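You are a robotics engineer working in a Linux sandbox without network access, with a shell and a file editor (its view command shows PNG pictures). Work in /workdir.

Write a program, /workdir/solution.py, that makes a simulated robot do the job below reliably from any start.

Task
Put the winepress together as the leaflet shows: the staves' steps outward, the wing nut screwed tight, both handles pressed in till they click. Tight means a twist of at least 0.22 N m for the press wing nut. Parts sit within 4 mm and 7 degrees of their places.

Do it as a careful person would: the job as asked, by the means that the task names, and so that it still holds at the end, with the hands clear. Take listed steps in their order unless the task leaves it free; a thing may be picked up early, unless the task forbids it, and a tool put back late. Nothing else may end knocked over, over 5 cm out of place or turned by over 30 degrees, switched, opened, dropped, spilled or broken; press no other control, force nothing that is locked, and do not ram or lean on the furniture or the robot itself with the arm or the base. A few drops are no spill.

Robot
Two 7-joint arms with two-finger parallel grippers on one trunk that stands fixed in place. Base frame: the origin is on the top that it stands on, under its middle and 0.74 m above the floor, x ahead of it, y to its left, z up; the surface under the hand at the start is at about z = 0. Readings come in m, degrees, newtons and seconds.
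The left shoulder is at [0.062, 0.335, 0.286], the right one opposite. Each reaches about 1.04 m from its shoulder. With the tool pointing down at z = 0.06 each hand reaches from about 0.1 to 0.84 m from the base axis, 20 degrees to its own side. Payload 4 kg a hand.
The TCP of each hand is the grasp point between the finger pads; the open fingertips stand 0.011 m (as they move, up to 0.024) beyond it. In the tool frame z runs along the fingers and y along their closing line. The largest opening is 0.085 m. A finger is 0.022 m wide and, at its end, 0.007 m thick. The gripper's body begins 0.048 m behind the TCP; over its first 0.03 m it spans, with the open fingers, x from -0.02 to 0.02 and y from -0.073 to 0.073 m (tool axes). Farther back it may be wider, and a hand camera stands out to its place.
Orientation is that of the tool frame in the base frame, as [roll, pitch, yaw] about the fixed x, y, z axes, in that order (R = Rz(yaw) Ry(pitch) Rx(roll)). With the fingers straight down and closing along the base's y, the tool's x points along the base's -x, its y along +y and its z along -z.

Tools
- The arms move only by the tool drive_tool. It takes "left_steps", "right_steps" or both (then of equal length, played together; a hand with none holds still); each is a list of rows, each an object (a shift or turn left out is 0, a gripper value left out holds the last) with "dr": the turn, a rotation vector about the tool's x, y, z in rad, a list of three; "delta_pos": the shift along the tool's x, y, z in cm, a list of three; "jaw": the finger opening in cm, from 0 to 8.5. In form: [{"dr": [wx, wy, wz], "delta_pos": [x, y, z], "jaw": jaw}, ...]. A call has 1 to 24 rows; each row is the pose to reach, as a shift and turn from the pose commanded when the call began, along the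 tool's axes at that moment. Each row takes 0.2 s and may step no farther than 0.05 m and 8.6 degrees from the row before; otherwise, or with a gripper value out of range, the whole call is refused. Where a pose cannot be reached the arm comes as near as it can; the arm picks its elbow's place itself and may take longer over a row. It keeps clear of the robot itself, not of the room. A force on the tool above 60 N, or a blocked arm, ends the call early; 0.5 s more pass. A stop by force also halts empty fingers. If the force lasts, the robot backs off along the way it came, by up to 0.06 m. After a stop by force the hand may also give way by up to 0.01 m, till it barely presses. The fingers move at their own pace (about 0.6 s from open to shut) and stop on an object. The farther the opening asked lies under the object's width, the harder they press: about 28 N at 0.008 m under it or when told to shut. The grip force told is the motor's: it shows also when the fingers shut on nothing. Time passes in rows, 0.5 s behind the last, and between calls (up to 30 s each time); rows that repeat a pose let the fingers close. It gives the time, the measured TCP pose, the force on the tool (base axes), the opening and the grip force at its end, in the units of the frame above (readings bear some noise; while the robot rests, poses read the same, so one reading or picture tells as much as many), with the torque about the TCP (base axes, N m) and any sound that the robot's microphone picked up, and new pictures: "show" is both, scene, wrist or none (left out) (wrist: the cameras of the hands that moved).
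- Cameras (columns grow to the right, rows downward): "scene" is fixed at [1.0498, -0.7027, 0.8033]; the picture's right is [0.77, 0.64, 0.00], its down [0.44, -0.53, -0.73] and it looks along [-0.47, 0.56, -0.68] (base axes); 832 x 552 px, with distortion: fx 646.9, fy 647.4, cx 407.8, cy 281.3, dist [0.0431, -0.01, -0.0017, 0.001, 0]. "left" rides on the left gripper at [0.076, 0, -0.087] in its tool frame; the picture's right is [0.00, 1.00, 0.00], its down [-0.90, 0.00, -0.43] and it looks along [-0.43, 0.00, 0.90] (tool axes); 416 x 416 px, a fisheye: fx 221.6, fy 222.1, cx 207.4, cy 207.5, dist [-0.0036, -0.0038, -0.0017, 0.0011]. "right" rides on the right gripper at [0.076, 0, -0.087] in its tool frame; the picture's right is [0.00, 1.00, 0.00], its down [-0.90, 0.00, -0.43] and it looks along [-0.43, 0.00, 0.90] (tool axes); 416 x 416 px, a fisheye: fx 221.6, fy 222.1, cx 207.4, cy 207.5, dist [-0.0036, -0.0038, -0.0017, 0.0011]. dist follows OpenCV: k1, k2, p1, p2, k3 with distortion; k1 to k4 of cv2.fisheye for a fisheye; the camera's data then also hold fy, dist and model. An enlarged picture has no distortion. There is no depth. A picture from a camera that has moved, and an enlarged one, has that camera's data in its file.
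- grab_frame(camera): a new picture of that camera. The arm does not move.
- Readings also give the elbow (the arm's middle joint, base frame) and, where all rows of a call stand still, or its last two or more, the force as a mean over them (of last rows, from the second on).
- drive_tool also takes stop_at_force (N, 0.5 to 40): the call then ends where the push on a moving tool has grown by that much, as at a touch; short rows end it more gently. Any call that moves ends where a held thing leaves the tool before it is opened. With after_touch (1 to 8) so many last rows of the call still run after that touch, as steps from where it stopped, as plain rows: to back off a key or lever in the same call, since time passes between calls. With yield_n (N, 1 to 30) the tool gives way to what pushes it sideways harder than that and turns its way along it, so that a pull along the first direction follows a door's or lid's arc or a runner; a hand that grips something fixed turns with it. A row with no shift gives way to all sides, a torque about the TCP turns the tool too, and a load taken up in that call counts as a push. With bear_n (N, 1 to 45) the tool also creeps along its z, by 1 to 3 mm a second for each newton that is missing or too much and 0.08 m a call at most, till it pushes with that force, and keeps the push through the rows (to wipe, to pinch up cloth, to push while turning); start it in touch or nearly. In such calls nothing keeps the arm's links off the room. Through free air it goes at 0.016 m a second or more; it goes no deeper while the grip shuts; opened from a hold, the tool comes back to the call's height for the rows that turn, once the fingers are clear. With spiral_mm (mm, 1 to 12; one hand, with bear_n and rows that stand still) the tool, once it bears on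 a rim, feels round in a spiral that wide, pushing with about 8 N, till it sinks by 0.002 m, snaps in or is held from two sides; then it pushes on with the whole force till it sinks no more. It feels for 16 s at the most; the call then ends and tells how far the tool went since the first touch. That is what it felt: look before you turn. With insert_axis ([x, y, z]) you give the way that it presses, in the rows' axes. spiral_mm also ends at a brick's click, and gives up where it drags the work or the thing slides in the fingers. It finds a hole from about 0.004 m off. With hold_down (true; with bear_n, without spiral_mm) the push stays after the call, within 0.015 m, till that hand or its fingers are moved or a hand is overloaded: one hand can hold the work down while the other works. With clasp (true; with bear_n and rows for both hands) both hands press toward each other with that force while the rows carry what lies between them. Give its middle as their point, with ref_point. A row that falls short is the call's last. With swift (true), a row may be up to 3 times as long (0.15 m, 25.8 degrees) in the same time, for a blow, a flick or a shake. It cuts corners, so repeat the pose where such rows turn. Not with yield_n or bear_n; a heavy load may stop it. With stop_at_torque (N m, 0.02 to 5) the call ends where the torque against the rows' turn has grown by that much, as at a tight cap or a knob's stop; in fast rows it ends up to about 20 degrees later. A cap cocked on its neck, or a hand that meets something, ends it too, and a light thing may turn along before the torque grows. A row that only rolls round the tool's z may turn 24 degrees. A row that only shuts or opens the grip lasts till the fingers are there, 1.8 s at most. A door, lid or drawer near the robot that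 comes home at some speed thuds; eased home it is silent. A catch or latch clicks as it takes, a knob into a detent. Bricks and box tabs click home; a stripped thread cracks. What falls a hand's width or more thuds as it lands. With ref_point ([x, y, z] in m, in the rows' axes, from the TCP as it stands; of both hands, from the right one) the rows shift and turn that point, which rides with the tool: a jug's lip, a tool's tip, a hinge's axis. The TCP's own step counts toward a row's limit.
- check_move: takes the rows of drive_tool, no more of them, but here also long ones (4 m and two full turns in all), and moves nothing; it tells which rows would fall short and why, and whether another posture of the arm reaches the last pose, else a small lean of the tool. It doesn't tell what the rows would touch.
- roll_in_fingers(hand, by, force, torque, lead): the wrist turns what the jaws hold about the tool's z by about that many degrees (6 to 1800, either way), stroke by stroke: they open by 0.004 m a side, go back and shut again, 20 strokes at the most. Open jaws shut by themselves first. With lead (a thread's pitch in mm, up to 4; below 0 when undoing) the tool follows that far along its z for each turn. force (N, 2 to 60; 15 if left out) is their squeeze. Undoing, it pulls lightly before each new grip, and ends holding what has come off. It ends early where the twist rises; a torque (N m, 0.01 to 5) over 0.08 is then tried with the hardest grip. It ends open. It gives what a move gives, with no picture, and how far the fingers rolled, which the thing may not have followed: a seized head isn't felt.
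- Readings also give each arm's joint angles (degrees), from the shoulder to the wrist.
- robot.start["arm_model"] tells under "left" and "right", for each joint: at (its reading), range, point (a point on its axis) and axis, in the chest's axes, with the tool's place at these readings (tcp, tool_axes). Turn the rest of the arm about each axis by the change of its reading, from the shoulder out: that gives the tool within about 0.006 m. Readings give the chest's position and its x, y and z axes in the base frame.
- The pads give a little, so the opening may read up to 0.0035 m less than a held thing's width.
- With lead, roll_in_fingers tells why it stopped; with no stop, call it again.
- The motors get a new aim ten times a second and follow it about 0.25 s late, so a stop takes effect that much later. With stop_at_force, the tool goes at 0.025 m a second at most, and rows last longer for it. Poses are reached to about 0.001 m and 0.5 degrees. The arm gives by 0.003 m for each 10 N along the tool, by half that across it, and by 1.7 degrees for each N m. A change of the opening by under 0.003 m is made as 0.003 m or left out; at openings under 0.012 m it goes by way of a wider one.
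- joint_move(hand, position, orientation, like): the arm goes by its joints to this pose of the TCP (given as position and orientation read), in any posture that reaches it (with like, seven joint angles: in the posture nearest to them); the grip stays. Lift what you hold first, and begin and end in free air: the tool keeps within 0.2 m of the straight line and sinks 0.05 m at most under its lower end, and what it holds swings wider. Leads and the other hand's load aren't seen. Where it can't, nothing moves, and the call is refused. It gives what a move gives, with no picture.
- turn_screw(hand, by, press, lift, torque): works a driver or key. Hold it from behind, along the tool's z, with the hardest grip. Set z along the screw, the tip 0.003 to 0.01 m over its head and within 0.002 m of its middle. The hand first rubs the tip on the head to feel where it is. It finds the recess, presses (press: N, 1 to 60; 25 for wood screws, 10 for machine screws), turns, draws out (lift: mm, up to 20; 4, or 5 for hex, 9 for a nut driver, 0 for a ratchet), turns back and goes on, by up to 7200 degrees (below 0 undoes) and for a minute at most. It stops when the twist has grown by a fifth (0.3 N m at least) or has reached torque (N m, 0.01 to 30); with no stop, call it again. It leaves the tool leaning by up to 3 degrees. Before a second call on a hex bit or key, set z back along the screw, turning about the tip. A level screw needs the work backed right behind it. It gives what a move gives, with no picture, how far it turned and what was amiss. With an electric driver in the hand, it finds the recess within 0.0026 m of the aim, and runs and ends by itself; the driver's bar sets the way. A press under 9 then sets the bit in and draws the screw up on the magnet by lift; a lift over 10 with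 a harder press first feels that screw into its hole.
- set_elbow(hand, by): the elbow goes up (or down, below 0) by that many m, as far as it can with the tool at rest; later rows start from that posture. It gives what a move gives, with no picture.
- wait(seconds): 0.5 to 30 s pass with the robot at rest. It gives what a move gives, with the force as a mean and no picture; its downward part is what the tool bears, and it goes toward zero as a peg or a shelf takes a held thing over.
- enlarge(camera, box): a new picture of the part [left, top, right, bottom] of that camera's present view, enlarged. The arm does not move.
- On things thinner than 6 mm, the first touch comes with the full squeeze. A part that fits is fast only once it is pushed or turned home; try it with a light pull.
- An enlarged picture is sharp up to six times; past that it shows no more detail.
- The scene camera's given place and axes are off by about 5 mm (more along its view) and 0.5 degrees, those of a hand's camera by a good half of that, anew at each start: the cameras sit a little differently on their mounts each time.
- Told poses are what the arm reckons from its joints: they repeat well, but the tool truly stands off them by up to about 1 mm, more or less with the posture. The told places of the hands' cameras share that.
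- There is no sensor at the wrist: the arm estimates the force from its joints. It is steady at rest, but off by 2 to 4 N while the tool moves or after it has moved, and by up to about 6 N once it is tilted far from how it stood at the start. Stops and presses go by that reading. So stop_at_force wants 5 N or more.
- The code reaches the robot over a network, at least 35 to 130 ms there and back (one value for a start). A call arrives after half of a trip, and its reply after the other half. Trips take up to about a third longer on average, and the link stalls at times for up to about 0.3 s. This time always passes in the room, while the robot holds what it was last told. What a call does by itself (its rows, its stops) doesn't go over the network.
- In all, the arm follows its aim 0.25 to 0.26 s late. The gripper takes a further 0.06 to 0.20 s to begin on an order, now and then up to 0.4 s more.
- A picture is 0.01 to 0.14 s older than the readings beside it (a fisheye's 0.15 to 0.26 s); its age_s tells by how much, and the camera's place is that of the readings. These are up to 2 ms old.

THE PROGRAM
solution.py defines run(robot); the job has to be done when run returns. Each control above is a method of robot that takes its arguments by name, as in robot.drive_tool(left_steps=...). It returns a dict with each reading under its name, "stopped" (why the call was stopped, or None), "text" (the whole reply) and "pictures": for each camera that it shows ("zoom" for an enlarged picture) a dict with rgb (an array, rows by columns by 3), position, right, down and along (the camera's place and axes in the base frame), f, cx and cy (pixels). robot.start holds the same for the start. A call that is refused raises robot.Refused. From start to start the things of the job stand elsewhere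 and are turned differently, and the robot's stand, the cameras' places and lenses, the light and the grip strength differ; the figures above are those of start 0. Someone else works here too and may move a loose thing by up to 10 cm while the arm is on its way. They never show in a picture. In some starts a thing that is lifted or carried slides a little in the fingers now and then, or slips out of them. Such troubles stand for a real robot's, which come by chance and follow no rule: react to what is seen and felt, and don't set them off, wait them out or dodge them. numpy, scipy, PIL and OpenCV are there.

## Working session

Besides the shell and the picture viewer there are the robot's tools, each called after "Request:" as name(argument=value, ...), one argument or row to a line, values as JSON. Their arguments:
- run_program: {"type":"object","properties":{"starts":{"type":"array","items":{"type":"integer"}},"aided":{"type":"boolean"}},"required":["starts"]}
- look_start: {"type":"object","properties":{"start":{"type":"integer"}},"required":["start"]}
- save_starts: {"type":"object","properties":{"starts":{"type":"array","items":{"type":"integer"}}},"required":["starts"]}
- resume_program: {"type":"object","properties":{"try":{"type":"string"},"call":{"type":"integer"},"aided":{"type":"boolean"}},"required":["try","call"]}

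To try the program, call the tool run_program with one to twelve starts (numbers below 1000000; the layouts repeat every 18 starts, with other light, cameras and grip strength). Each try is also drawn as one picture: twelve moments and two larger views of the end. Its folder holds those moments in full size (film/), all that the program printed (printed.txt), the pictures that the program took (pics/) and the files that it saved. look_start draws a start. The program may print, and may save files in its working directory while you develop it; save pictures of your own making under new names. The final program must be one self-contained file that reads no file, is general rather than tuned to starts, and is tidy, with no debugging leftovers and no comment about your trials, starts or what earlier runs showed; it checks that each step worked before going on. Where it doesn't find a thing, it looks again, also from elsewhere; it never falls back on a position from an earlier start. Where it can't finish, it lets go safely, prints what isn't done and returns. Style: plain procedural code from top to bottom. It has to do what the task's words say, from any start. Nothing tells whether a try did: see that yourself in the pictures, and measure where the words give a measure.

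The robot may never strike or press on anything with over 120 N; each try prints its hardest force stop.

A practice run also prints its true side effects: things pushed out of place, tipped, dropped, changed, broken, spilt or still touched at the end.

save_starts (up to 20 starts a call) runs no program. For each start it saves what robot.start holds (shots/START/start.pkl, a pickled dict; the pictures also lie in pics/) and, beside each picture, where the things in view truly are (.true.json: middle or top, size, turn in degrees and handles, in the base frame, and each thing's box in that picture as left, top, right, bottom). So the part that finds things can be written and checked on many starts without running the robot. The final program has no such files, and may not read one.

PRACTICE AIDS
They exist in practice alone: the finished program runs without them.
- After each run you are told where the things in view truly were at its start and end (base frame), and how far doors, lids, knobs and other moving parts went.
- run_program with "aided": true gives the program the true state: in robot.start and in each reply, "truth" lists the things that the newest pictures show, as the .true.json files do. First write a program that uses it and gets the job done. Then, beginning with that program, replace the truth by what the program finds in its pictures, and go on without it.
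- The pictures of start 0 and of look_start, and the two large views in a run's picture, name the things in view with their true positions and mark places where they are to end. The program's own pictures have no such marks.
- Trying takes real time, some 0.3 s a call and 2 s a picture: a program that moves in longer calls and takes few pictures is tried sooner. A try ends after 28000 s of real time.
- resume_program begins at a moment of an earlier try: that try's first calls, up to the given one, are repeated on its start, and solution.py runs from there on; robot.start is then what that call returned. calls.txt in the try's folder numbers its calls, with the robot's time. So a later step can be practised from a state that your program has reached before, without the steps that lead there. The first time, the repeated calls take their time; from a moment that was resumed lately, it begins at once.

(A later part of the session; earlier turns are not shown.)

```bash
cd /workdir; for k in 11 12 14 15; do echo "#### $k"; grep -vE "^  (watch|legs|push|seat)|^      " runs/028_start$k/log.txt | cut -c1-190 | tail -n +2; done
```

```text
#### 11
== 0 stave [55s #47 242r]
  sight [101s #50 259r] [ 1.18 -0.   -0.  ] [-0.    0.   -0.44] z 8.0 tilt 0 0.90
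  take [101s #50 259r] right [ 562.41 -416.51  113.11] cost 1.2 crowd 0.0 lean 0,0 w 11 jaw 23 
DROP 0 stave [110s #58 281r] [ 565.78 -416.49  180.79] low 131 r 418
Trying again: dropped on purpose.
world [116s #70 385r] stave(532,-416,53;178,174|1.03) {}
  study [175s #79 451r] [ 546.78 -417.15   60.61] up [ 0.41 -0.01  0.91] low 11.4 0.93
  take [175s #79 451r] right [ 520.71 -421.07  111.36] cost 2.2 crowd 0.0 lean 27,12 w 11 jaw 23 
Trying again: the fingers met something on their way to the stave.
  study [215s #98 542r] [ 546.74 -417.45   60.19] up [0.42 0.   0.91] low 11.2 0.92
  take [215s #98 542r] right [ 520.05 -407.79  111.25] cost 2.8 crowd 0.0 lean 34,24 w 11 jaw 23 
Trying again: the fingers met something on their way to the stave.
world [242s #126 701r] stave(524,-417,66;179,2|0.94) {}
  study [291s #136 876r] [ 547.1  -417.47   60.13] up [ 0.42 -0.    0.91] low 11.1 0.95
  take [291s #136 876r] right [ 536.48 -417.38   88.89] cost 3.8 crowd 0.0 lean 13,12 w 24 jaw 36 
== 1 stave [343s #156 971r]
  sight [348s #160 980r] [ 1.21 -1.25 -0.  ] [-0.   -0.    0.44] z 8.0 tilt 0 0.93
  take [348s #160 980r] right [ 562.52 -193.8   113.11] cost 1.1 crowd 0.0 lean 0,0 w 11 jaw 23 
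DROP 1 stave [363s #171 1025r] [567.28 -50.32 119.94] low 70 r 73
Trying again: dropped on purpose.
world [370s #189 1236r] stave(466,-109,5;-11,92|0.96) {}
  study [471s #198 1302r] [ 466.51 -110.16    7.46] up [-1.   -0.01 -0.09] low -0.3 0.89
  sight [489s #202 1339r] [ 1.28 -1.39 -0.  ] [-0.    0.    0.11] z 8.0 tilt 0 0.96
  take [489s #202 1340r] right [ 562.57 -249.93  113.11] cost 1.1 crowd 0.0 lean 0,0 w 11 jaw 23 
== 2 stave [511s #225 1398r]
  study [527s #236 1432r] [ 466.74 -109.99    7.96] up [-1.   -0.01 -0.09] low 0.1 0.90
  sight [549s #241 1467r] [ 1.34  0.22 -0.  ] [-0.   -0.    0.37] z 8.0 tilt 0 0.97
  take [549s #241 1467r] right [ 562.61 -304.34  113.11] cost 1.1 crowd 0.0 lean 0,0 w 11 jaw 23 
DROP 2 stave [559s #249 1486r] [ 542.95 -125.38   90.97] low 41 r 127
Trying again: dropped on purpose.
world [564s #259 1523r] stave(467,-110,8;19,95|0.96) stave(546,-135,51;38,0|1.14) {}
  study [599s #269 1584r] [ 466.65 -110.28    7.72] up [-1.    0.02 -0.1 ] low -0.3 0.87
  sight [616s #273 1609r] [ 0.13  0.16 -0.72] [-0.2  -0.22 -0.22] z -0.0 tilt 0 0.95
  take [616s #273 1609r] right [ 543.28 -136.63  105.11] cost 1.1 crowd 0.0 lean 0,0 w 11 jaw 23 
== 3 stave [639s #295 1661r]
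  study [652s #305 1694r] [ 466.49 -110.09    7.57] up [-1.   -0.01 -0.09] low -0.3 0.90
  sight [671s #309 1726r] [ 1.13 -1.44 -0.  ] [-0.  -0.   0.3] z 8.0 tilt 0 0.96
  take [671s #309 1726r] right [ 632.43 -194.01  113.11] cost 1.1 crowd 0.0 lean 0,0 w 11 jaw 23 
DROP 3 stave [681s #317 1746r] [591.41 -92.98  92.37] low 42 r 121
Trying again: dropped on purpose.
world [687s #327 1784r] stave(466,-110,8;18,95|0.96) stave(607,-159,14;-95,84|1.08) {}
  study [722s #336 1841r] [ 466.38 -110.05    6.56] up [-1.   -0.01  0.07] low -5.7 0.88
  study [748s #347 1890r] [ 605.52 -158.1    12.63] up [-0.99 -0.13  0.1 ] low -2.1 0.92
  take [748s #347 1898r] right [ 613.99 -134.47   30.26] cost 8.0 crowd 0.8 lean 32,52 w 24 jaw 36 RELAY
  study [804s #375 2006r] [ 466.53 -110.17    7.67] up [-1.   -0.01 -0.09] low -0.2 0.90
  sight [821s #379 2029r] [-0.5  -0.87 -0.27] [0.21 0.04 0.33] z 8.0 tilt 0 0.99
  take [821s #379 2029r] right [ 379.76 -198.27  113.11] cost 1.0 crowd 0.0 lean 0,0 w 11 jaw 23 
END [850s #405 2089r] 4 stand [512.5   -1.74   0.  ] [0.   0.   8.85]
    stave r 55.1 z 36.8 tilt 0.2 yaw 36.5;    stave r 55.7 z 36.8 tilt 0.3 yaw 0.2;    stave r 55.5 z 36.8 tilt 0.1 yaw 71.5;    stave r 55.8 z 37.1 tilt 0.1 yaw -36.0;
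#### 12
== 0 stave [58s #47 255r]
  sight [105s #50 271r] [-2.76 -1.18  0.  ] [-0.   -0.    0.46] z 8.0 tilt 0 0.94
  take [105s #50 271r] right [ 611.68 -144.61  113.11] cost 1.8 crowd 0.0 lean 0,0 w 11 jaw 23 
DROP 0 stave [117s #59 299r] [599.74  66.29 121.65] low 72 r 56
Trying again: dropped on purpose.
world [124s #77 549r] stave(676,31,8;-28,96|0.99) {}
  study [228s #87 600r] [675.95  31.12   9.11] up [ 1.   -0.    0.02] low -0.4 0.91
  take [228s #87 604r] left [701.19  11.21  27.12] cost 11.5 crowd 0.0 lean 6,7 w 24 jaw 36 RELAY
Trying again: the left arm was stopped: stopped in row 21 (left hand): the arm was blocked (upper arm on something outside); the commanded pose is now the measured one.
  study [303s #125 816r] [587.69 389.11  15.72] up [-1.    0.03 -0.08] low 7.8 0.97
  take [303s #125 821r] left [554.09 377.83  35.06] cost 9.5 crowd 0.0 lean 3,2 w 24 jaw 36 RELAY
  study [353s #150 930r] [660.56 401.99  15.31] up [-1.    0.02 -0.08] low 7.5 0.98
  take [353s #150 935r] left [637.73 362.06  35.29] cost 6.9 crowd 0.0 lean 42,53 w 24 jaw 36 RELAY
  sight [399s #171 1037r] [ 0.08 -1.86 -0.11] [-0.31 -0.08 -0.27] z 8.0 tilt 0 1.00
  take [399s #171 1037r] left [659.97 235.17 113.11] cost 1.0 crowd 0.0 lean 0,0 w 11 jaw 23 
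== 1 stave [420s #192 1103r]
  sight [433s #198 1123r] [-2.59 -0.01  0.  ] [-0.   -0.    0.17] z 8.0 tilt 0 0.91
  take [433s #198 1123r] right [ 612.02 -367.43  113.11] cost 1.6 crowd 0.0 lean 0,0 w 11 jaw 23 
DROP 1 stave [443s #206 1146r] [ 613.58 -367.51  181.32] low 131 r 410
Trying again: dropped on purpose.
world [449s #216 1189r] stave(615,-368,60;-2,1|1.06) {}
  sight [475s #219 1220r] [-0.95  1.88 -1.51] [1.02 0.65 0.2 ] z 8.0 tilt 0 0.89
  take [475s #219 1220r] right [ 611.66 -367.18  113.11] cost 1.6 crowd 0.0 lean 0,0 w 11 jaw 23 
== 2 stave [500s #241 1285r]
  sight [508s #245 1302r] [-2.87 -1.2   0.  ] [-0.   -0.    0.67] z 8.0 tilt 0 0.96
  take [508s #245 1302r] right [ 611.61 -200.64  113.11] cost 1.4 crowd 0.0 lean 0,0 w 11 jaw 23 
DROP 2 stave [518s #253 1329r] [609.65 -63.43  91.24] low 41 r 117
Trying again: dropped on purpose.
world [524s #271 1533r] stave(643,-89,18;-161,95|0.84) {}
  study [619s #282 1572r] [644.53 -88.3   16.57] up [ 0.05  0.99 -0.11] low -1.0 0.92
  take [619s #282 1579r] left [635.12 -51.46  31.58] cost 6.9 crowd 0.0 lean 7,0 w 11 jaw 23 RELAY
  study [683s #311 1703r] [660.12 384.14  19.23] up [-0.    1.    0.02] low 6.3 0.99
  take [683s #311 1712r] left [633.75 344.68  36.08] cost 4.4 crowd 0.0 lean 36,52 w 11 jaw 23 RELAY
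  sight [730s #331 1800r] [ 0.17 -0.62 -1.67] [0.23 0.06 0.08] z 8.0 tilt 0 0.97
  take [730s #331 1800r] left [642.95 382.54 113.11] cost 1.3 crowd 0.0 lean 0,0 w 11 jaw 23 
== 3 stave [753s #352 1852r]
  sight [766s #358 1871r] [-3.29  0.48  0.  ] [-0.   -0.    0.01] z 8.0 tilt 0 0.93
  take [766s #358 1871r] right [ 611.28 -310.93  113.11] cost 1.2 crowd 0.0 lean 0,0 w 11 jaw 23 
DROP 3 stave [776s #366 1892r] [ 614.13 -311.5   181.55] low 131 r 356
Trying again: dropped on purpose.
world [782s #376 1920r] stave(565,-312,25;180,98|1.09) {}
  study [808s #385 1967r] [ 565.15 -311.84   24.  ] up [ 0.99 -0.04 -0.14] low 8.3 0.96
  take [808s #385 1972r] left [ 541.64 -313.61   35.16] cost 10.1 crowd 0.0 lean 46,52 w 24 jaw 36 RELAY
  sight [873s #412 2080r] [-0.23 -0.83 -1.62] [0.34 0.09 0.23] z 8.0 tilt 0 1.00
  take [873s #412 2080r] left [660.52 235.95 113.11] cost 1.0 crowd 0.0 lean 0,0 w 11 jaw 23 
END [900s #436 2137r] 4 stand [551.85  37.98  -0.  ] [ 0.    0.   -4.91]
    stave r 55.9 z 36.5 tilt 0.2 yaw 36.2;    stave r 55.6 z 36.6 tilt 0.2 yaw 71.4;    stave r 55.7 z 36.9 tilt 0.2 yaw 0.2;    stave r 55.4 z 35.9 tilt 0.2 yaw 108.1;
#### 14
== 0 stave [55s #47 246r]
  sight [102s #50 264r] [-1.67 -0.88 -0.  ] [ 0.   -0.   -0.59] z 8.0 tilt 0 0.90
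  take [102s #50 264r] right [ 611.46 -366.27  113.11] cost 1.2 crowd 0.0 lean 0,0 w 11 jaw 23 
DROP 0 stave [113s #59 291r] [ 590.65 -252.5   181.62] low 132 r 317
Trying again: dropped on purpose.
world [118s #69 340r] stave(511,-303,16;-67,94|1.26) {}
  study [154s #78 405r] [ 510.55 -303.46   16.09] up [-1.    0.04 -0.07] low 7.9 0.98
  take [154s #78 415r] right [ 491.42 -261.74   35.86] cost 7.3 crowd 0.6 lean 42,52 w 24 jaw 36 RELAY
  sight [217s #107 552r] [ 0.62  1.31 -0.03] [-0.03  0.33 -0.01] z 8.0 tilt 0 0.97
  take [217s #107 552r] left [634.66 242.44 113.11] cost 1.1 crowd 0.0 lean 0,0 w 11 jaw 23 
== 1 stave [237s #128 606r]
  sight [248s #134 630r] [-1.37 -2.42  0.  ] [-0.   -0.    0.41] z 8.0 tilt 0 0.97
  take [248s #134 630r] right [ 610.81 -143.86  113.11] cost 1.1 crowd 0.0 lean 0,0 w 11 jaw 23 
DROP 1 stave [260s #143 665r] [573.38 -32.94 195.96] low 146 r 119
Trying again: dropped on purpose.
world [267s #155 785r] stave(570,-35,51;7,0|1.03) {}
  sight [322s #158 834r] [ 0.19  0.62 -0.88] [ 0.36 -0.15  0.8 ] z -0.0 tilt 0 0.88
  take [322s #158 834r] right [567.4  -35.39 105.11] cost 1.1 crowd 0.0 lean 0,0 w 11 jaw 23 
== 2 stave [341s #178 886r]
  sight [349s #182 899r] [-0.77 -0.58  0.  ] [ 0.   -0.    0.12] z 8.0 tilt 0 0.91
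  take [349s #182 899r] right [ 611.65 -198.01  113.11] cost 1.2 crowd 0.0 lean 0,0 w 11 jaw 23 
DROP 2 stave [358s #190 921r] [ 583.37 -122.07   93.17] low 43 r 194
Trying again: dropped on purpose.
world [364s #200 959r] stave(575,-148,14;-72,94|1.09) {}
  study [400s #209 1130r] [ 574.49 -149.71   15.43] up [1.   0.   0.01] low 6.6 0.84
  take [400s #209 1136r] right [ 571.43 -104.91   27.66] cost 6.9 crowd 0.2 lean 37,52 w 24 jaw 36 RELAY
  sight [465s #231 1264r] [ 1.14  1.73 -0.28] [ 0.03  0.1  -0.61] z 8.0 tilt 0 0.99
  take [465s #231 1264r] right [ 432.81 -177.46  113.11] cost 1.0 crowd 0.0 lean 0,0 w 11 jaw 23 
== 3 stave [486s #252 1329r]
  sight [493s #256 1344r] [-1.64 -2.55  0.  ] [-0.  -0.   0.1] z 8.0 tilt 0 0.93
  take [493s #256 1344r] right [ 680.78 -199.68  113.11] cost 1.1 crowd 0.0 lean 0,0 w 11 jaw 23 
DROP 3 stave [503s #265 1372r] [604.65 -80.47 166.83] low 117 r 174
Trying again: dropped on purpose.
world [509s #275 1407r] stave(651,-147,59;-6,1|1.01) {}
  sight [535s #278 1439r] [ 0.89  0.62 -0.82] [ 0.74 -0.52  0.88] z 8.0 tilt 0 0.99
  take [535s #278 1439r] right [ 648.19 -146.77  113.11] cost 1.3 crowd 0.2 lean 0,0 w 11 jaw 17 
END [561s #302 1496r] 4 stand [485.27  45.7   -0.  ] [ 0.    0.   84.36]
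    stave r 55.8 z 37.1 tilt 0.3 yaw -38.7;    stave r 55.6 z 37.1 tilt 0.1 yaw -71.6;    stave r 55.4 z 36.7 tilt 0.1 yaw -0.1;    stave r 55.6 z 37.5 tilt 0.5 yaw -107.6;
#### 15
== 0 stave [56s #47 252r]
  sight [103s #50 269r] [0.   0.86 0.  ] [-0.   -0.    0.01] z 8.0 tilt 0 0.89
  take [103s #50 269r] right [ 561.01 -417.13  113.11] cost 1.2 crowd 0.0 lean 0,0 w 11 jaw 23 
DROP 0 stave [114s #59 296r] [ 557.12 -263.04  180.85] low 131 r 243
Trying again: dropped on purpose.
world [120s #69 346r] stave(486,-292,16;-25,90|1.17) {}
  study [157s #79 416r] [ 487.33 -292.22   16.98] up [ 1.   -0.02  0.02] low 7.4 0.91
  take [157s #79 424r] right [ 480.49 -325.81   38.54] cost 11.5 crowd 0.0 lean 1,0 w 24 jaw 36 RELAY
  study [209s #105 547r] [ 490.72 -356.87   12.98] up [-0.99 -0.09 -0.09] low 4.5 0.92
  take [209s #105 557r] right [ 484.73 -316.4    37.81] cost 12.1 crowd 0.2 lean 25,25 w 24 jaw 36 RELAY
Trying again: the right arm was stopped: stopped in row 20 (right hand): the force on the tool passed its limit at 61 N (the readings are from after the stop); the commanded pose is now the 
  study [286s #143 765r] [ 489.76 -356.09   13.65] up [-1.   -0.02 -0.09] low 5.8 0.94
  take [286s #143 779r] right [ 494.33 -379.     35.36] cost 7.5 crowd 0.0 lean 42,53 w 24 jaw 36 RELAY
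Trying again: the fingers met something on their way to the stave.
world [325s #173 934r]  {'stave': 1, 'nut': 1}
world [325s #175 950r] stave(489,-356,16;23,90|1.22) {'nut': 1}
  study [387s #186 999r] [ 488.74 -356.13   12.89] up [-0.99 -0.11 -0.09] low 4.2 0.90
  take [387s #186 1003r] right [ 482.89 -315.57   38.2 ] cost 12.7 crowd 0.2 lean 26,25 w 24 jaw 36 RELAY
Trying again: the right arm was stopped: stopped in row 20 (right hand): the force on the tool passed its limit at 61 N (the readings are from after the stop); the commanded pose is now the 
Trying again: the stave sat awry in the fingers.
  study [497s #244 1270r] [601.18 215.93  16.71] up [1.   0.03 0.01] low 7.3 0.93
  take [497s #244 1275r] left [577.19 216.44  36.19] cost 8.9 crowd 0.0 lean 37,52 w 24 jaw 36 RELAY
  sight [541s #264 1378r] [-0.3   0.94 -0.29] [0.04 0.09 2.21] z 8.0 tilt 0 0.93
  take [541s #264 1378r] left [612.29 385.44 113.11] cost 1.0 crowd 0.0 lean 0,0 w 11 jaw 23 
== 1 stave [561s #285 1427r]
Trying again: the stave is not where it was seen.
world [581s #307 1574r] stave(498,-112,-3;-180,77|0.82) {'nut': 1}
Trying again: the stave is not where it was seen.
world [683s #332 1924r] stave(498,-112,-4;-179,78|0.80) {'nut': 1}
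Trying again: the stave is not where it was seen.
world [801s #367 2224r]  {'stave': 1}
world [801s #377 2379r]  {'stave': 1}
world [801s #387 3028r] stave(574,-194,58;3,14|0.96) {}
  study [1065s #396 3093r] [ 574.61 -194.23   59.39] up [-0.25  0.    0.97] low 8.8 0.96
  take [1065s #396 3093r] right [ 585.19 -194.41  113.57] cost 1.4 crowd 0.0 lean 14,0 w 11 jaw 23 
DROP 1 stave [1086s #405 3132r] [559.6  -44.18 121.84] low 72 r 60
Trying again: dropped on purpose.
world [1093s #423 3309r]  {'stave': 1}
world [1093s #433 4005r] stave(538,-39,102;-129,141|0.80) {}
  study [1339s #443 4087r] [535.85 -42.86 101.06] up [ 0.43 -0.28  0.86] low 51.9 0.86
  take [1339s #443 4100r] right [526.06 -26.47 143.97] cost 6.2 crowd 0.6 lean 24,45 w 24 jaw 30 RELAY
Trying again: the fingers missed the stave.
  study [1399s #464 4331r] [527.29 -27.38  67.59] up [ 0.02 -1.    0.01] low 54.8 0.94
  take [1399s #464 4331r] right [489.14   6.63  79.85] cost 3.6 crowd 0.8 lean 52,38 w 11 jaw 23 
== 2 stave [1459s #487 4445r]
Stopped: test time is up. Not done: stave, stave.
END [1471s #492 4461r] 2 stand [502.56 -27.49  -0.  ] [0.   0.   0.87]
    stave r 55.7 z 36.5 tilt 0.1 yaw 35.9;    stave r 55.3 z 36.9 tilt 0.2 yaw 0.8;
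```

```bash
cd /workdir; python3 - <<'E'
import cv2,glob,numpy as np
fs=sorted(glob.glob(f'runs/028_start*/drop*.jpg'))
ims=[]
for f in fs:
    im=cv2.resize(cv2.imread(f),(640,320)); cv2.putText(im,f[14:16]+'/'+f[-6:-4],(5,20),0,.7,(0,255,0),2); ims.append(im)
while len(ims)%3: ims.append(ims[0]*0)
cv2.imwrite(f'/workdir/pics/m.png',np.vstack([np.hstack(ims[i:i+3]) for i in range(0,len(ims),3)]))
E
```

```text
(no output)
```

View /workdir/pics/m.png

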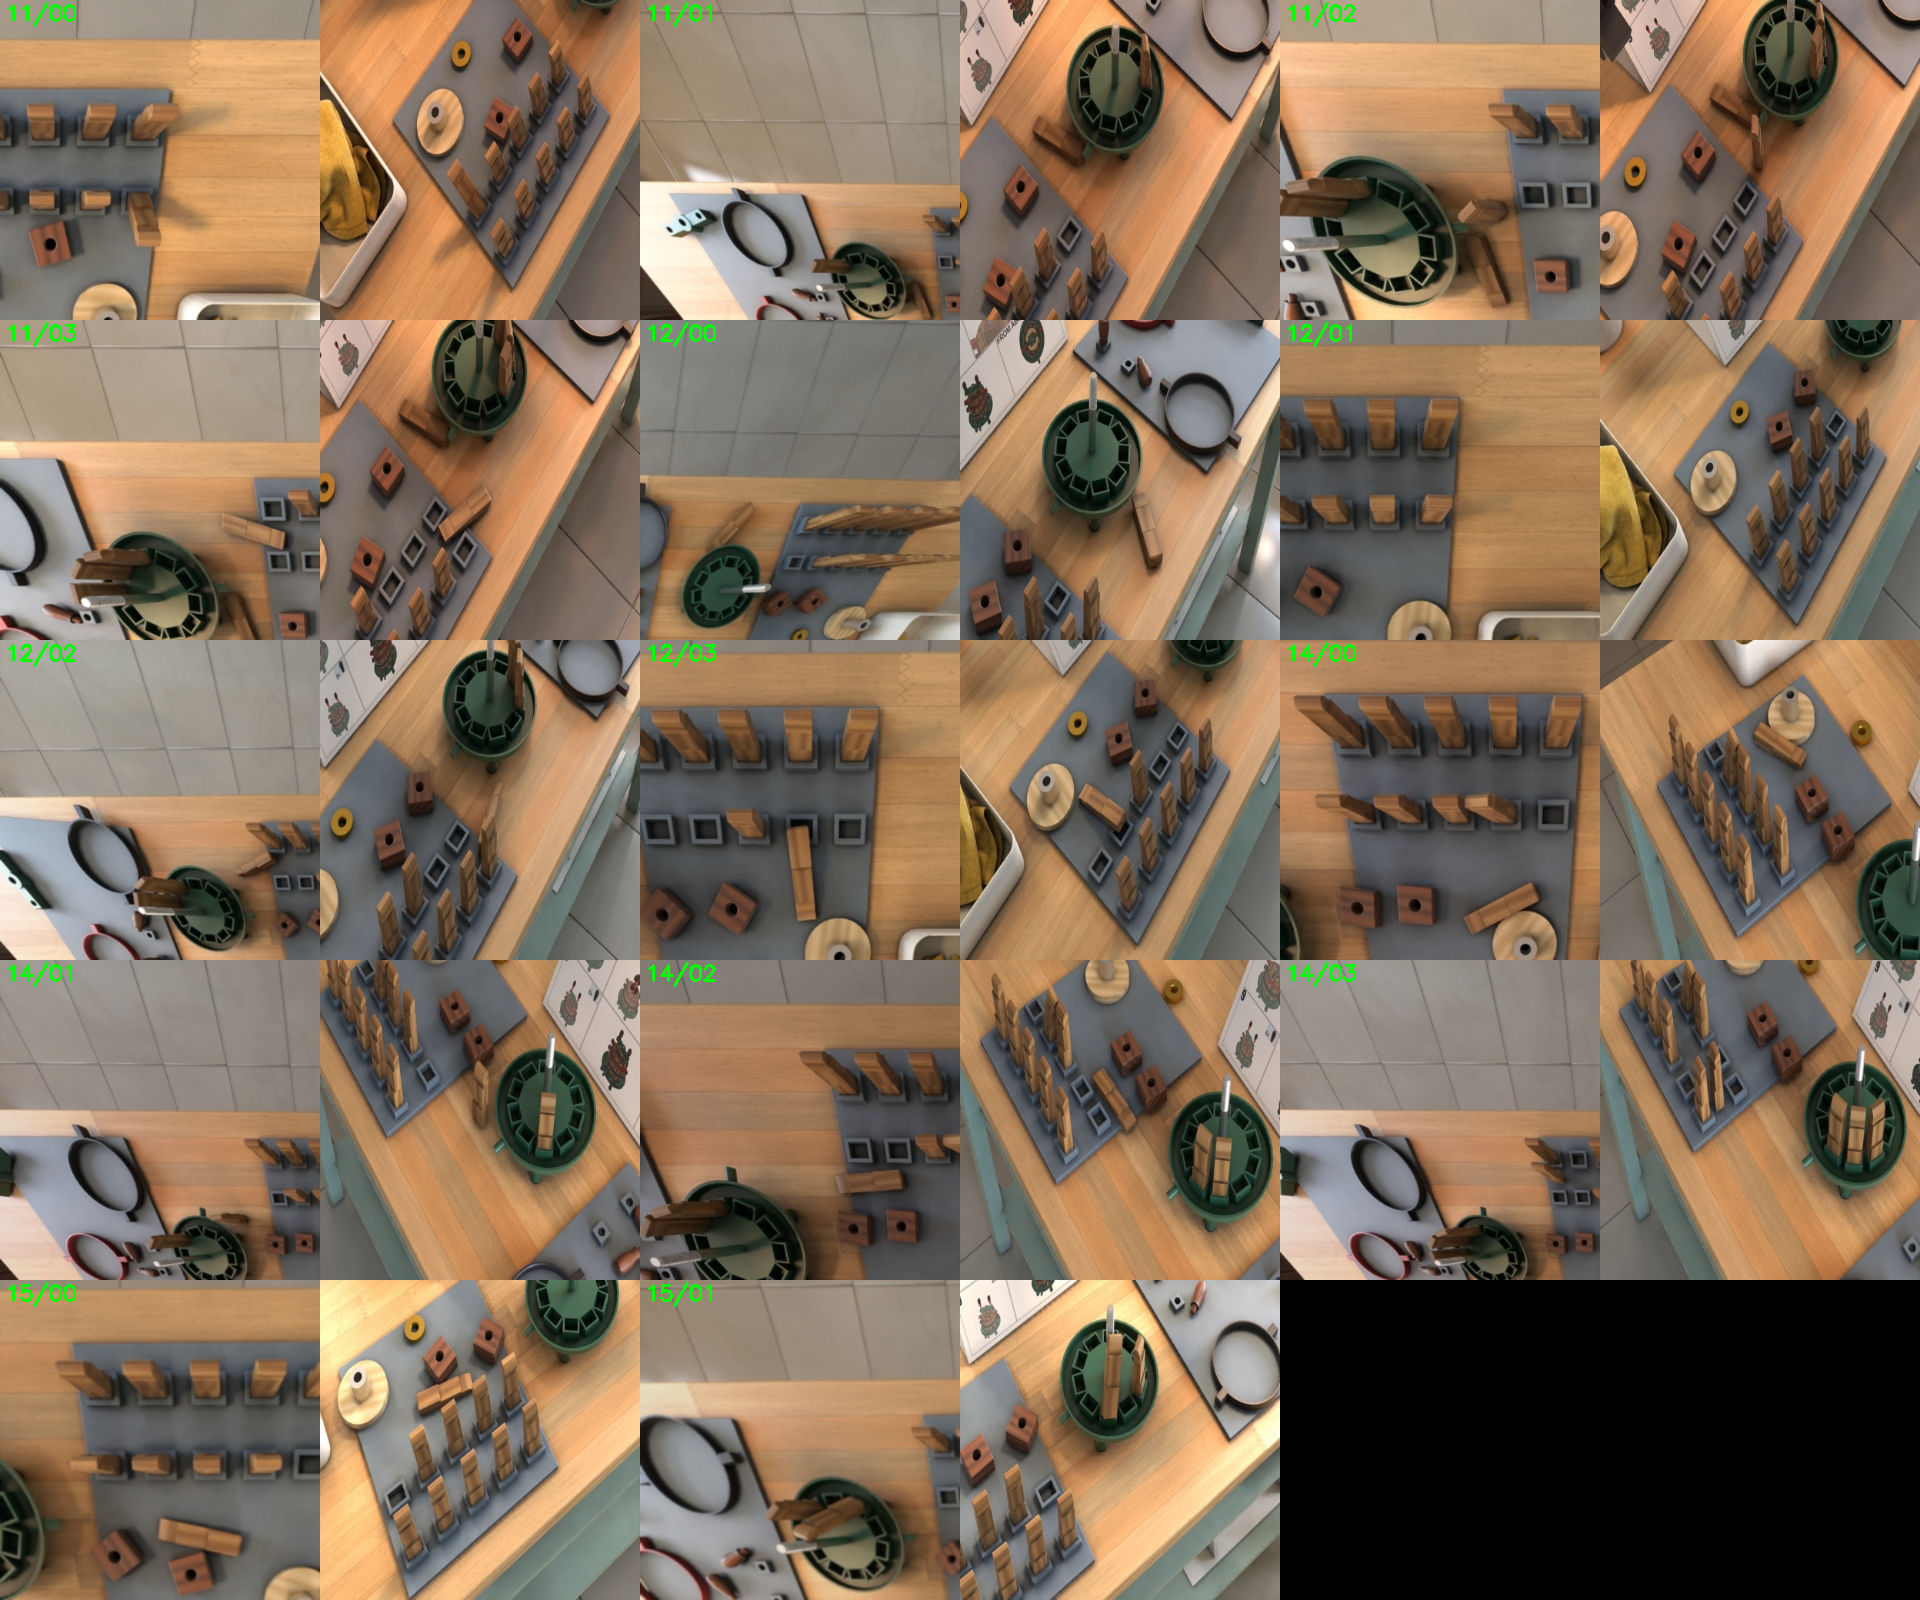

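```bash
cd /workdir; grep -n -A22 "take \[228s" runs/028_start12/log.txt | cut -c1-260; grep -n -A48 "take \[157s" runs/028_start15/log.txt | cut -c1-260;  head -1 runs/028_start12/log.txt; head -1 runs/028_start15/log.txt
```

```text
10:  take [228s #87 604r] left [701.19  11.21  27.12] cost 11.5 crowd 0.0 lean 6,7 w 24 jaw 36 RELAY
11-  watch [258s #95 667r] [-0.27  1.94 -3.62] [0.09 7.55 0.65] st [0. 0.] 0.0 stave=0.86/153
12-  watch [264s #100 690r] [ 0.47 -2.16 -0.05] [179.14   0.84   4.14] st [0. 0.] 0.0 stave=0.85/196
13-      [270s #101 711r] go l [675.  411.6  47.6] F [ 0.4  0.8 -2.9] Tz -0.1 o 0.024 the left upper arm leant on something, up to 17 N stops so far: 1 stopped in row 21 (left hand): the arm was blocked (upper arm on something outside); 
14-Trying again: the left arm was stopped: stopped in row 21 (left hand): the arm was blocked (upper arm on something outside); the commanded pose is now the measured one.
15-      [272s #102 714r] go l [675.3 412.6  92.2] F [ 0.8 -1.1 -1.3] Tz 0.01 o 0.024 the left upper arm leant on something, up to 8 N stops so far: 1
16-      [275s #103 723r] go l [460.4 319.6  91.7] F [ 0.9 -0.5 -0.4] Tz 0.04 o 0.024 stops so far: 1
17-      [277s #104 730r] go l [459.  320.3 409.1] F [-0.4  1.2 -0.5] Tz 0.02 o 0.024 stops so far: 1
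18-      [280s #108 739r] go l [616.6 399.9 409.2] F [-0.9  0.4 -1.9] Tz 0.07 o 0.024 stops so far: 1
19-      [282s #109 746r] go l [616.2 399.6  64.5] F [-0.5  0.8 -2.7] Tz 0.16 o 0.024 stops so far: 1
20-  watch [282s #111 749r] [0.87 0.36 2.86] [ -0.27 -13.75  -0.17] st [0. 0.] 0.0 stave=0.94/180
21-      [285s #112 756r] go l [612.2 397.8  44.4] F [ 1.  -0.5 -1.7] Tz 0.09 o 0.024 stops so far: 1
22-      [287s #113 765r] lower l [612.4 397.9  34.6] F [ 0.6 -1.   2.6] Tz 0.1 o 0.024 stops so far: 1
23-      [288s #114 778r] set_jaw l [612.2 398.1  34.6] F [ 0.4  0.1 -1.8] Tz 0.11 o 0.0357 stops so far: 1
24-      [289s #115 780r] go l [611.8 397.7  71.1] F [-0.5 -0.2 -2.7] Tz 0.09 o 0.0357 stops so far: 1
25-      [290s #116 782r] go l [612.  398.   90.9] F [-0.5  0.  -2.7] Tz 0.06 o 0.0357 stops so far: 1
26-      [294s #117 789r] go l [579.9 404.3  90.4] F [ 1.   0.  -1.4] Tz 0.11 o 0.0396 stops so far: 1
27-      [295s #118 791r] go l [579.6 404.8  90.6] F [-0.3  0.2 -1.5] Tz 0.06 o 0.0396 stops so far: 1
28-      [298s #120 796r] go l [535.  383.4  90.4] F [ 1.8  0.6 -0.8] Tz 0.15 o 0.0396 stops so far: 1
29-      [299s #121 797r] go l [535.  383.5  90.3] F [ 1.7  0.5 -1. ] Tz 0.15 o 0.0396 stops so far: 1
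30-      [302s #123 803r] go l [578.5 351.4  90.9] F [ 0.  -0.9 -0.9] Tz 0.05 o 0.0396 stops so far: 1
31-      [303s #124 805r] go l [578.5 351.4  91.2] F [ 0.1 -1.  -0.9] Tz 0.05 o 0.0396 stops so far: 1
32-  study [303s #125 816r] [587.69 389.11  15.72] up [-1.    0.03 -0.08] low 7.8 0.97
11:  take [157s #79 424r] right [ 480.49 -325.81   38.54] cost 11.5 crowd 0.0 lean 1,0 w 24 jaw 36 RELAY
12-  watch [184s #86 483r] [ 0.49 -0.53 -2.52] [-0.32 -1.25  0.41] st [0. 0.] 0.0 stave=0.89/277
13-  watch [193s #91 506r] [1.53 1.66 2.34] [0.06 1.18 0.08] st [0. 0.] 0.0 stave=0.94/282
14-  study [209s #105 547r] [ 490.72 -356.87   12.98] up [-0.99 -0.09 -0.09] low 4.5 0.92
15-  take [209s #105 557r] right [ 484.73 -316.4    37.81] cost 12.1 crowd 0.2 lean 25,25 w 24 jaw 36 RELAY
16-  watch [239s #112 612r] [-1.15 -0.97 -0.95] [0.28 0.28 0.83] st [0. 0.] 0.0 stave=0.85/174
17-  watch [243s #117 625r] [ 0.7   0.03 -0.66] [-158.78   -2.13   83.42] st [0. 0.] 0.0 stave=0.90/262
18-      [249s #118 648r] go r [ 480.4 -312.    72.4] F [-0.6 -0.2  4.6] Tz -0.08 o 0.0241 stops so far: 1, the hardest at 61 N stopped in row 20 (right hand): the force on the tool passed its limit at 61 N (the readings are from after the stop); 
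19-Trying again: the right arm was stopped: stopped in row 20 (right hand): the force on the tool passed its limit at 61 N (the readings are from after the stop); the commanded pose is now the measured one.
20-      [250s #119 655r] go r [ 480.5 -312.1  146.4] F [-2.6 -1.4 -1.2] Tz 0.13 o 0.0241 stops so far: 1, the hardest at 61 N
21-      [254s #120 666r] go r [ 459.6 -320.2  146.4] F [-0.4  1.3 -0.8] Tz -0.07 o 0.0241 stops so far: 1, the hardest at 61 N
22-      [256s #121 673r] go r [ 460.9 -319.5  409.8] F [ 0.  -1.5 -1.3] Tz 0.08 o 0.0241 stops so far: 1, the hardest at 61 N
23-      [261s #125 689r] go r [ 484.8 -316.1  409.3] F [-3.4  0.5 -0.1] Tz 0.09 o 0.0241 stops so far: 1, the hardest at 61 N
24-      [264s #126 697r] go r [ 483.1 -316.3   65.3] F [-3.1  0.4  0. ] Tz 0.01 o 0.0241 stops so far: 1, the hardest at 61 N
25-  watch [264s #128 699r] [-0.13  0.69  0.44] [ 0.37 -0.11  0.12] st [0. 0.] 0.0 stave=0.87/272
26-      [265s #129 702r] go r [ 482.8 -316.8   47.2] F [-1.1 -1.6 -0.5] Tz 0.08 o 0.0241 stops so far: 1, the hardest at 61 N
27-      [267s #130 707r] lower r [ 483.5 -316.2   37.1] F [-2.6 -1.8  6.1] Tz -0.08 o 0.0241 stops so far: 1, the hardest at 61 N
28-      [268s #131 712r] set_jaw r [ 483.2 -316.2   37. ] F [-3.3 -1.5 -0.1] Tz 0.06 o 0.036 stops so far: 1, the hardest at 61 N
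29-      [269s #132 714r] go r [ 482.8 -316.    74.3] F [-0.2 -1.2 -1.6] Tz -0.11 o 0.0356 stops so far: 1, the hardest at 61 N
30-      [270s #133 716r] go r [ 482.7 -316.2   86.4] F [-1.  -0.7 -0.4] Tz -0.14 o 0.036 stops so far: 1, the hardest at 61 N
31-      [276s #134 726r] go r [ 478.5 -308.4   86. ] F [-0.6  0.5 -0.5] Tz 0.17 o 0.0399 stops so far: 1, the hardest at 61 N
32-      [277s #135 729r] go r [ 477.3 -307.1   86.3] F [ 0.2  0.8 -0.3] Tz 0.11 o 0.0399 stops so far: 1, the hardest at 61 N
33-      [278s #136 731r] go r [ 477.3 -307.2   86.7] F [ 1.1  0.  -0.1] Tz 0.09 o 0.0399 stops so far: 1, the hardest at 61 N
34-      [281s #138 737r] go r [ 467.  -355.2   86. ] F [-0.5  2.5  0.6] Tz 0.0 o 0.0399 stops so far: 1, the hardest at 61 N
35-      [282s #139 739r] go r [ 467.3 -355.1   86.2] F [-0.1  2.   0.9] Tz 0.1 o 0.0399 stops so far: 1, the hardest at 61 N
36-      [285s #141 745r] go r [ 472.1 -400.6   86.9] F [-0.1 -0.9 -1.7] Tz 0.05 o 0.0399 stops so far: 1, the hardest at 61 N
37-      [286s #142 747r] go r [ 472.  -400.5   86.9] F [-0.1 -0.7 -1.6] Tz 0.05 o 0.0399 stops so far: 1, the hardest at 61 N
38-  study [286s #143 765r] [ 489.76 -356.09   13.65] up [-1.   -0.02 -0.09] low 5.8 0.94
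39-  take [286s #143 779r] right [ 494.33 -379.     35.36] cost 7.5 crowd 0.0 lean 42,53 w 24 jaw 36 RELAY
40-      [307s #144 809r] go r [ 471.8 -400.8  101.3] F [-0.8  1.   0. ] Tz 0.15 o 0.0396 stops so far: 1, the hardest at 61 N
41-      [312s #145 817r] go r [ 492.6 -380.6  101.8] F [ 1.4  0.2 -0.8] Tz 0.25 o 0.0356 stops so far: 1, the hardest at 61 N
42-      [313s #146 818r] go r [ 494.3 -379.4  101.8] F [ 0.5  0.1 -1.1] Tz 0.14 o 0.036 stops so far: 1, the hardest at 61 N
43-      [315s #147 820r] go r [ 493.9 -378.3   59.6] F [ 1.3 -0.6 -0.2] Tz 0.35 o 0.0356 stops so far: 1, the hardest at 61 N
44-      [317s #148 827r] lower r [ 494.4 -378.3   43.5] F [ 1.8  0.9 -0.9] Tz 0.33 o 0.0356 stops so far: 1, the hardest at 61 N stopped in row 10 (right hand): the force on the tool changed by as much as was asked; the commanded pose now lies on the row's li
45-Trying again: the fingers met something on their way to the stave.
46-      [320s #149 832r] go r [ 494.8 -378.3  410.2] F [ 2.8  0.7 -2.4] Tz 0.48 o 0.0356 stops so far: 1, the hardest at 61 N
47-      [324s #150 838r] go r [ 460.7 -320.9  410.3] F [-1.3 -1.  -0.9] Tz 0.1 o 0.0356 stops so far: 1, the hardest at 61 N
48-      [325s #151 840r] go r [ 460.7 -321.   410.2] F [-1.3 -0.9 -1.2] Tz 0.1 o 0.0356 stops so far: 1, the hardest at 61 N
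49-world [325s #173 934r]  {'stave': 1, 'nut': 1}
50-world [325s #175 950r] stave(489,-356,16;23,90|1.22) {'nut': 1}
51-      [375s #176 968r] go r [ 474.4 -307.   410.3] F [-0.3 -0.1 -1.2] Tz 0.2 o 0.0396 stops so far: 1, the hardest at 61 N
52-      [377s #177 972r] go r [ 476.8 -306.3   84.3] F [-0.4  0.3 -0.1] Tz -0.11 o 0.0396 stops so far: 1, the hardest at 61 N
53-      [379s #179 975r] go r [ 476.7 -306.7  100.3] F [-0.1  1.8 -1.2] Tz 0.0 o 0.0396 stops so far: 1, the hardest at 61 N
54-      [381s #180 978r] go r [ 464.3 -354.6  100.3] F [-1.6  0.9 -1.3] Tz -0.13 o 0.0396 stops so far: 1, the hardest at 61 N
55-      [382s #181 979r] go r [ 463.9 -354.2   85.2] F [-1.3  0.5  0.2] Tz -0.07 o 0.0396 stops so far: 1, the hardest at 61 N
56-      [384s #183 982r] go r [ 464.3 -355.2  100.2] F [-0.1 -0.5 -0.4] Tz -0.03 o 0.0396 stops so far: 1, the hardest at 61 N
57-      [386s #184 987r] go r [ 468.8 -400.9   99.4] F [0.1 0.9 0.2] Tz 0.05 o 0.0396 stops so far: 1, the hardest at 61 N
58-      [387s #185 989r] go r [ 469.1 -400.8   99.6] F [-0.4  0.1  0.4] Tz -0.11 o 0.0396 stops so far: 1, the hardest at 61 N
59-  study [387s #186 999r] [ 488.74 -356.13   12.89] up [-0.99 -0.11 -0.09] low 4.2 0.90
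world [58s #47 255r] stand(552,38,-0;-5,0|0.98) mat(564,332,0;-4,0|0.69) rack(563,-255,0;0,0|0.53) leaflet(359,0,0;-3,0|0.73) tub(367,-529,0;0,0|0.99) plate(475,-358,10;1,0|1.35) collar(438,-250,10;0,1|1.30) block(530,-225,9;57,2|1.22) nut(621,472,9;8,0|1.19) block(524,-137,9;44,1|1.18) handle(436,236,9;15,0|1.16) narrow(445,367,9;-4,0|1.12) handle(512,255,16;-38,84|1.01) wide(659,242,8;0,0|1.01) {}
world [56s #47 252r] stand(502,-27,-0;1,0|0.97) mat(510,274,0;-0,0|0.79) rack(509,-306,0;0,0|0.51) leaflet(311,-18,0;2,0|0.73) tub(316,-580,-0;0,0|0.99) plate(406,-418,8;-3,0|1.32) collar(369,-300,8;0,1|1.24) block(445,-281,6;16,2|1.19) block(466,-190,7;35,1|1.18) nut(564,433,8;71,7|1.17) handle(485,183,15;118,83|1.15) narrow(425,365,7;0,1|1.08) wide(594,219,8;90,0|1.03) handle(392,251,16;18,85|0.97) {}
```

```bash
cd /workdir; sed -n '86,112p' runs/028_start12/calls.txt | cut -c1-330; ls runs/028_start12/film runs/028_start15/film; ls runs/028_start15 | grep -E "^v0(1|2)" | tr '\n' ' '
```

```text
86 228.1 s drive_tool
87 228.2 s enlarge
88 248.9 s drive_tool
89 250.1 s drive_tool
90 252.7 s drive_tool
91 254.0 s drive_tool
92 256.0 s drive_tool
93 257.6 s drive_tool
94 257.7 s enlarge
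95 257.9 s enlarge
96 259.2 s drive_tool
97 263.0 s drive_tool
98 264.2 s drive_tool
99 264.4 s enlarge
100 264.5 s enlarge
101 270.5 s drive_tool
102 271.7 s drive_tool
103 274.8 s drive_tool
104 277.2 s drive_tool
105 277.3 s enlarge
106 277.4 s enlarge
107 277.6 s enlarge
108 279.6 s drive_tool
109 282.2 s drive_tool
110 282.4 s enlarge
111 282.5 s enlarge
112 284.9 s drive_tool
runs/028_start12/film:
00_0s.png
01_25s.png
02_50s.png
03_83s.png
04_111s.png
05_178s.png
06_277s.png
07_371s.png
08_473s.png
09_600s.png
10_750s.png
11_900s.png

runs/028_start15/film:
00_0s.png
01_37s.png
02_60s.png
03_108s.png
04_191s.png
05_307s.png
06_375s.png
07_542s.png
08_802s.png
09_1121s.png
10_1295s.png
11_1471s.png
v0102_0_study_right.pkl v0105_0_study_right.pkl v0111_0_watch_right.pkl v0112_0_watch_scene.pkl v0116_0_watch_right.pkl v0117_0_watch_scene.pkl v0122_0_find_press_left.pkl v0123_0_find_press_right.pkl v0124_0_find_press_scene.pkl v0127_0_watch_right.pkl v0128_0_watch_scene.pkl v0137_0_study_right.pkl v0140_0_study_right.pkl v0143_0_study_right.pkl v0152_0_find_press_left.pkl v0153_0_find_press_right.pkl v0154_0_find_press_scene.pkl v0155_0_survey_left.pkl v0156_0_survey_right.pkl v0157_0_survey_scene.pkl v0158_0_tile_views_left.pkl v0159_0_tile_views_scene.pkl v0160_0_tile_views_left.pkl v0161_0_tile_views_scene.pkl v0162_0_tile_views_left.pkl v0163_0_tile_views_scene.pkl v0164_0_tile_views_left.pkl v0165_0_tile_views_scene.pkl v0166_0_tile_views_right.pkl v0167_0_tile_views_scene.pkl v0168_0_tile_views_right.pkl v0169_0_tile_views_scene.pkl v0170_0_tile_views_right.pkl v0171_0_tile_views_scene.pkl v0172_0_tile_views_right.pkl v0173_0_tile_views_scene.pkl v0174_0_tile_views_right.pkl v0175_0_tile_views_scene.pkl v0178_0_study_right.pkl v0182_0_study_right.pkl v0186_0_study_right.pkl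 v0192_0_watch_right.pkl v0193_0_watch_scene.pkl v0203_0_watch_right.pkl v0204_0_watch_scene.pkl v0213_0_find_press_left.pkl v0214_0_find_press_right.pkl v0215_0_find_press_scene.pkl v0221_0_watch_right.pkl v0222_0_watch_scene.pkl v0233_0_find_press_left.pkl v0234_0_find_press_right.pkl v0235_0_find_press_scene.pkl v0238_0_study_left.pkl v0241_0_study_left.pkl v0244_0_study_left.pkl v0250_0_watch_left.pkl v0251_0_watch_scene.pkl v0255_0_watch_left.pkl v0256_0_watch_scene.pkl v0264_0_sight_left.pkl v0270_0_watch_left.pkl v0271_0_watch_scene.pkl v0275_0_watch_scene.pkl v0276_0_watch_right.pkl v0278_0_watch_left.pkl v0279_0_watch_scene.pkl v0284_0_seen_seated_left.pkl v0285_0_seen_seated_scene.pkl v0291_1_sight_right.pkl v0295_1_find_press_left.pkl v0296_1_find_press_right.pkl v0297_1_find_press_scene.pkl v0298_1_tile_views_right.pkl v0299_1_tile_views_scene.pkl 
```

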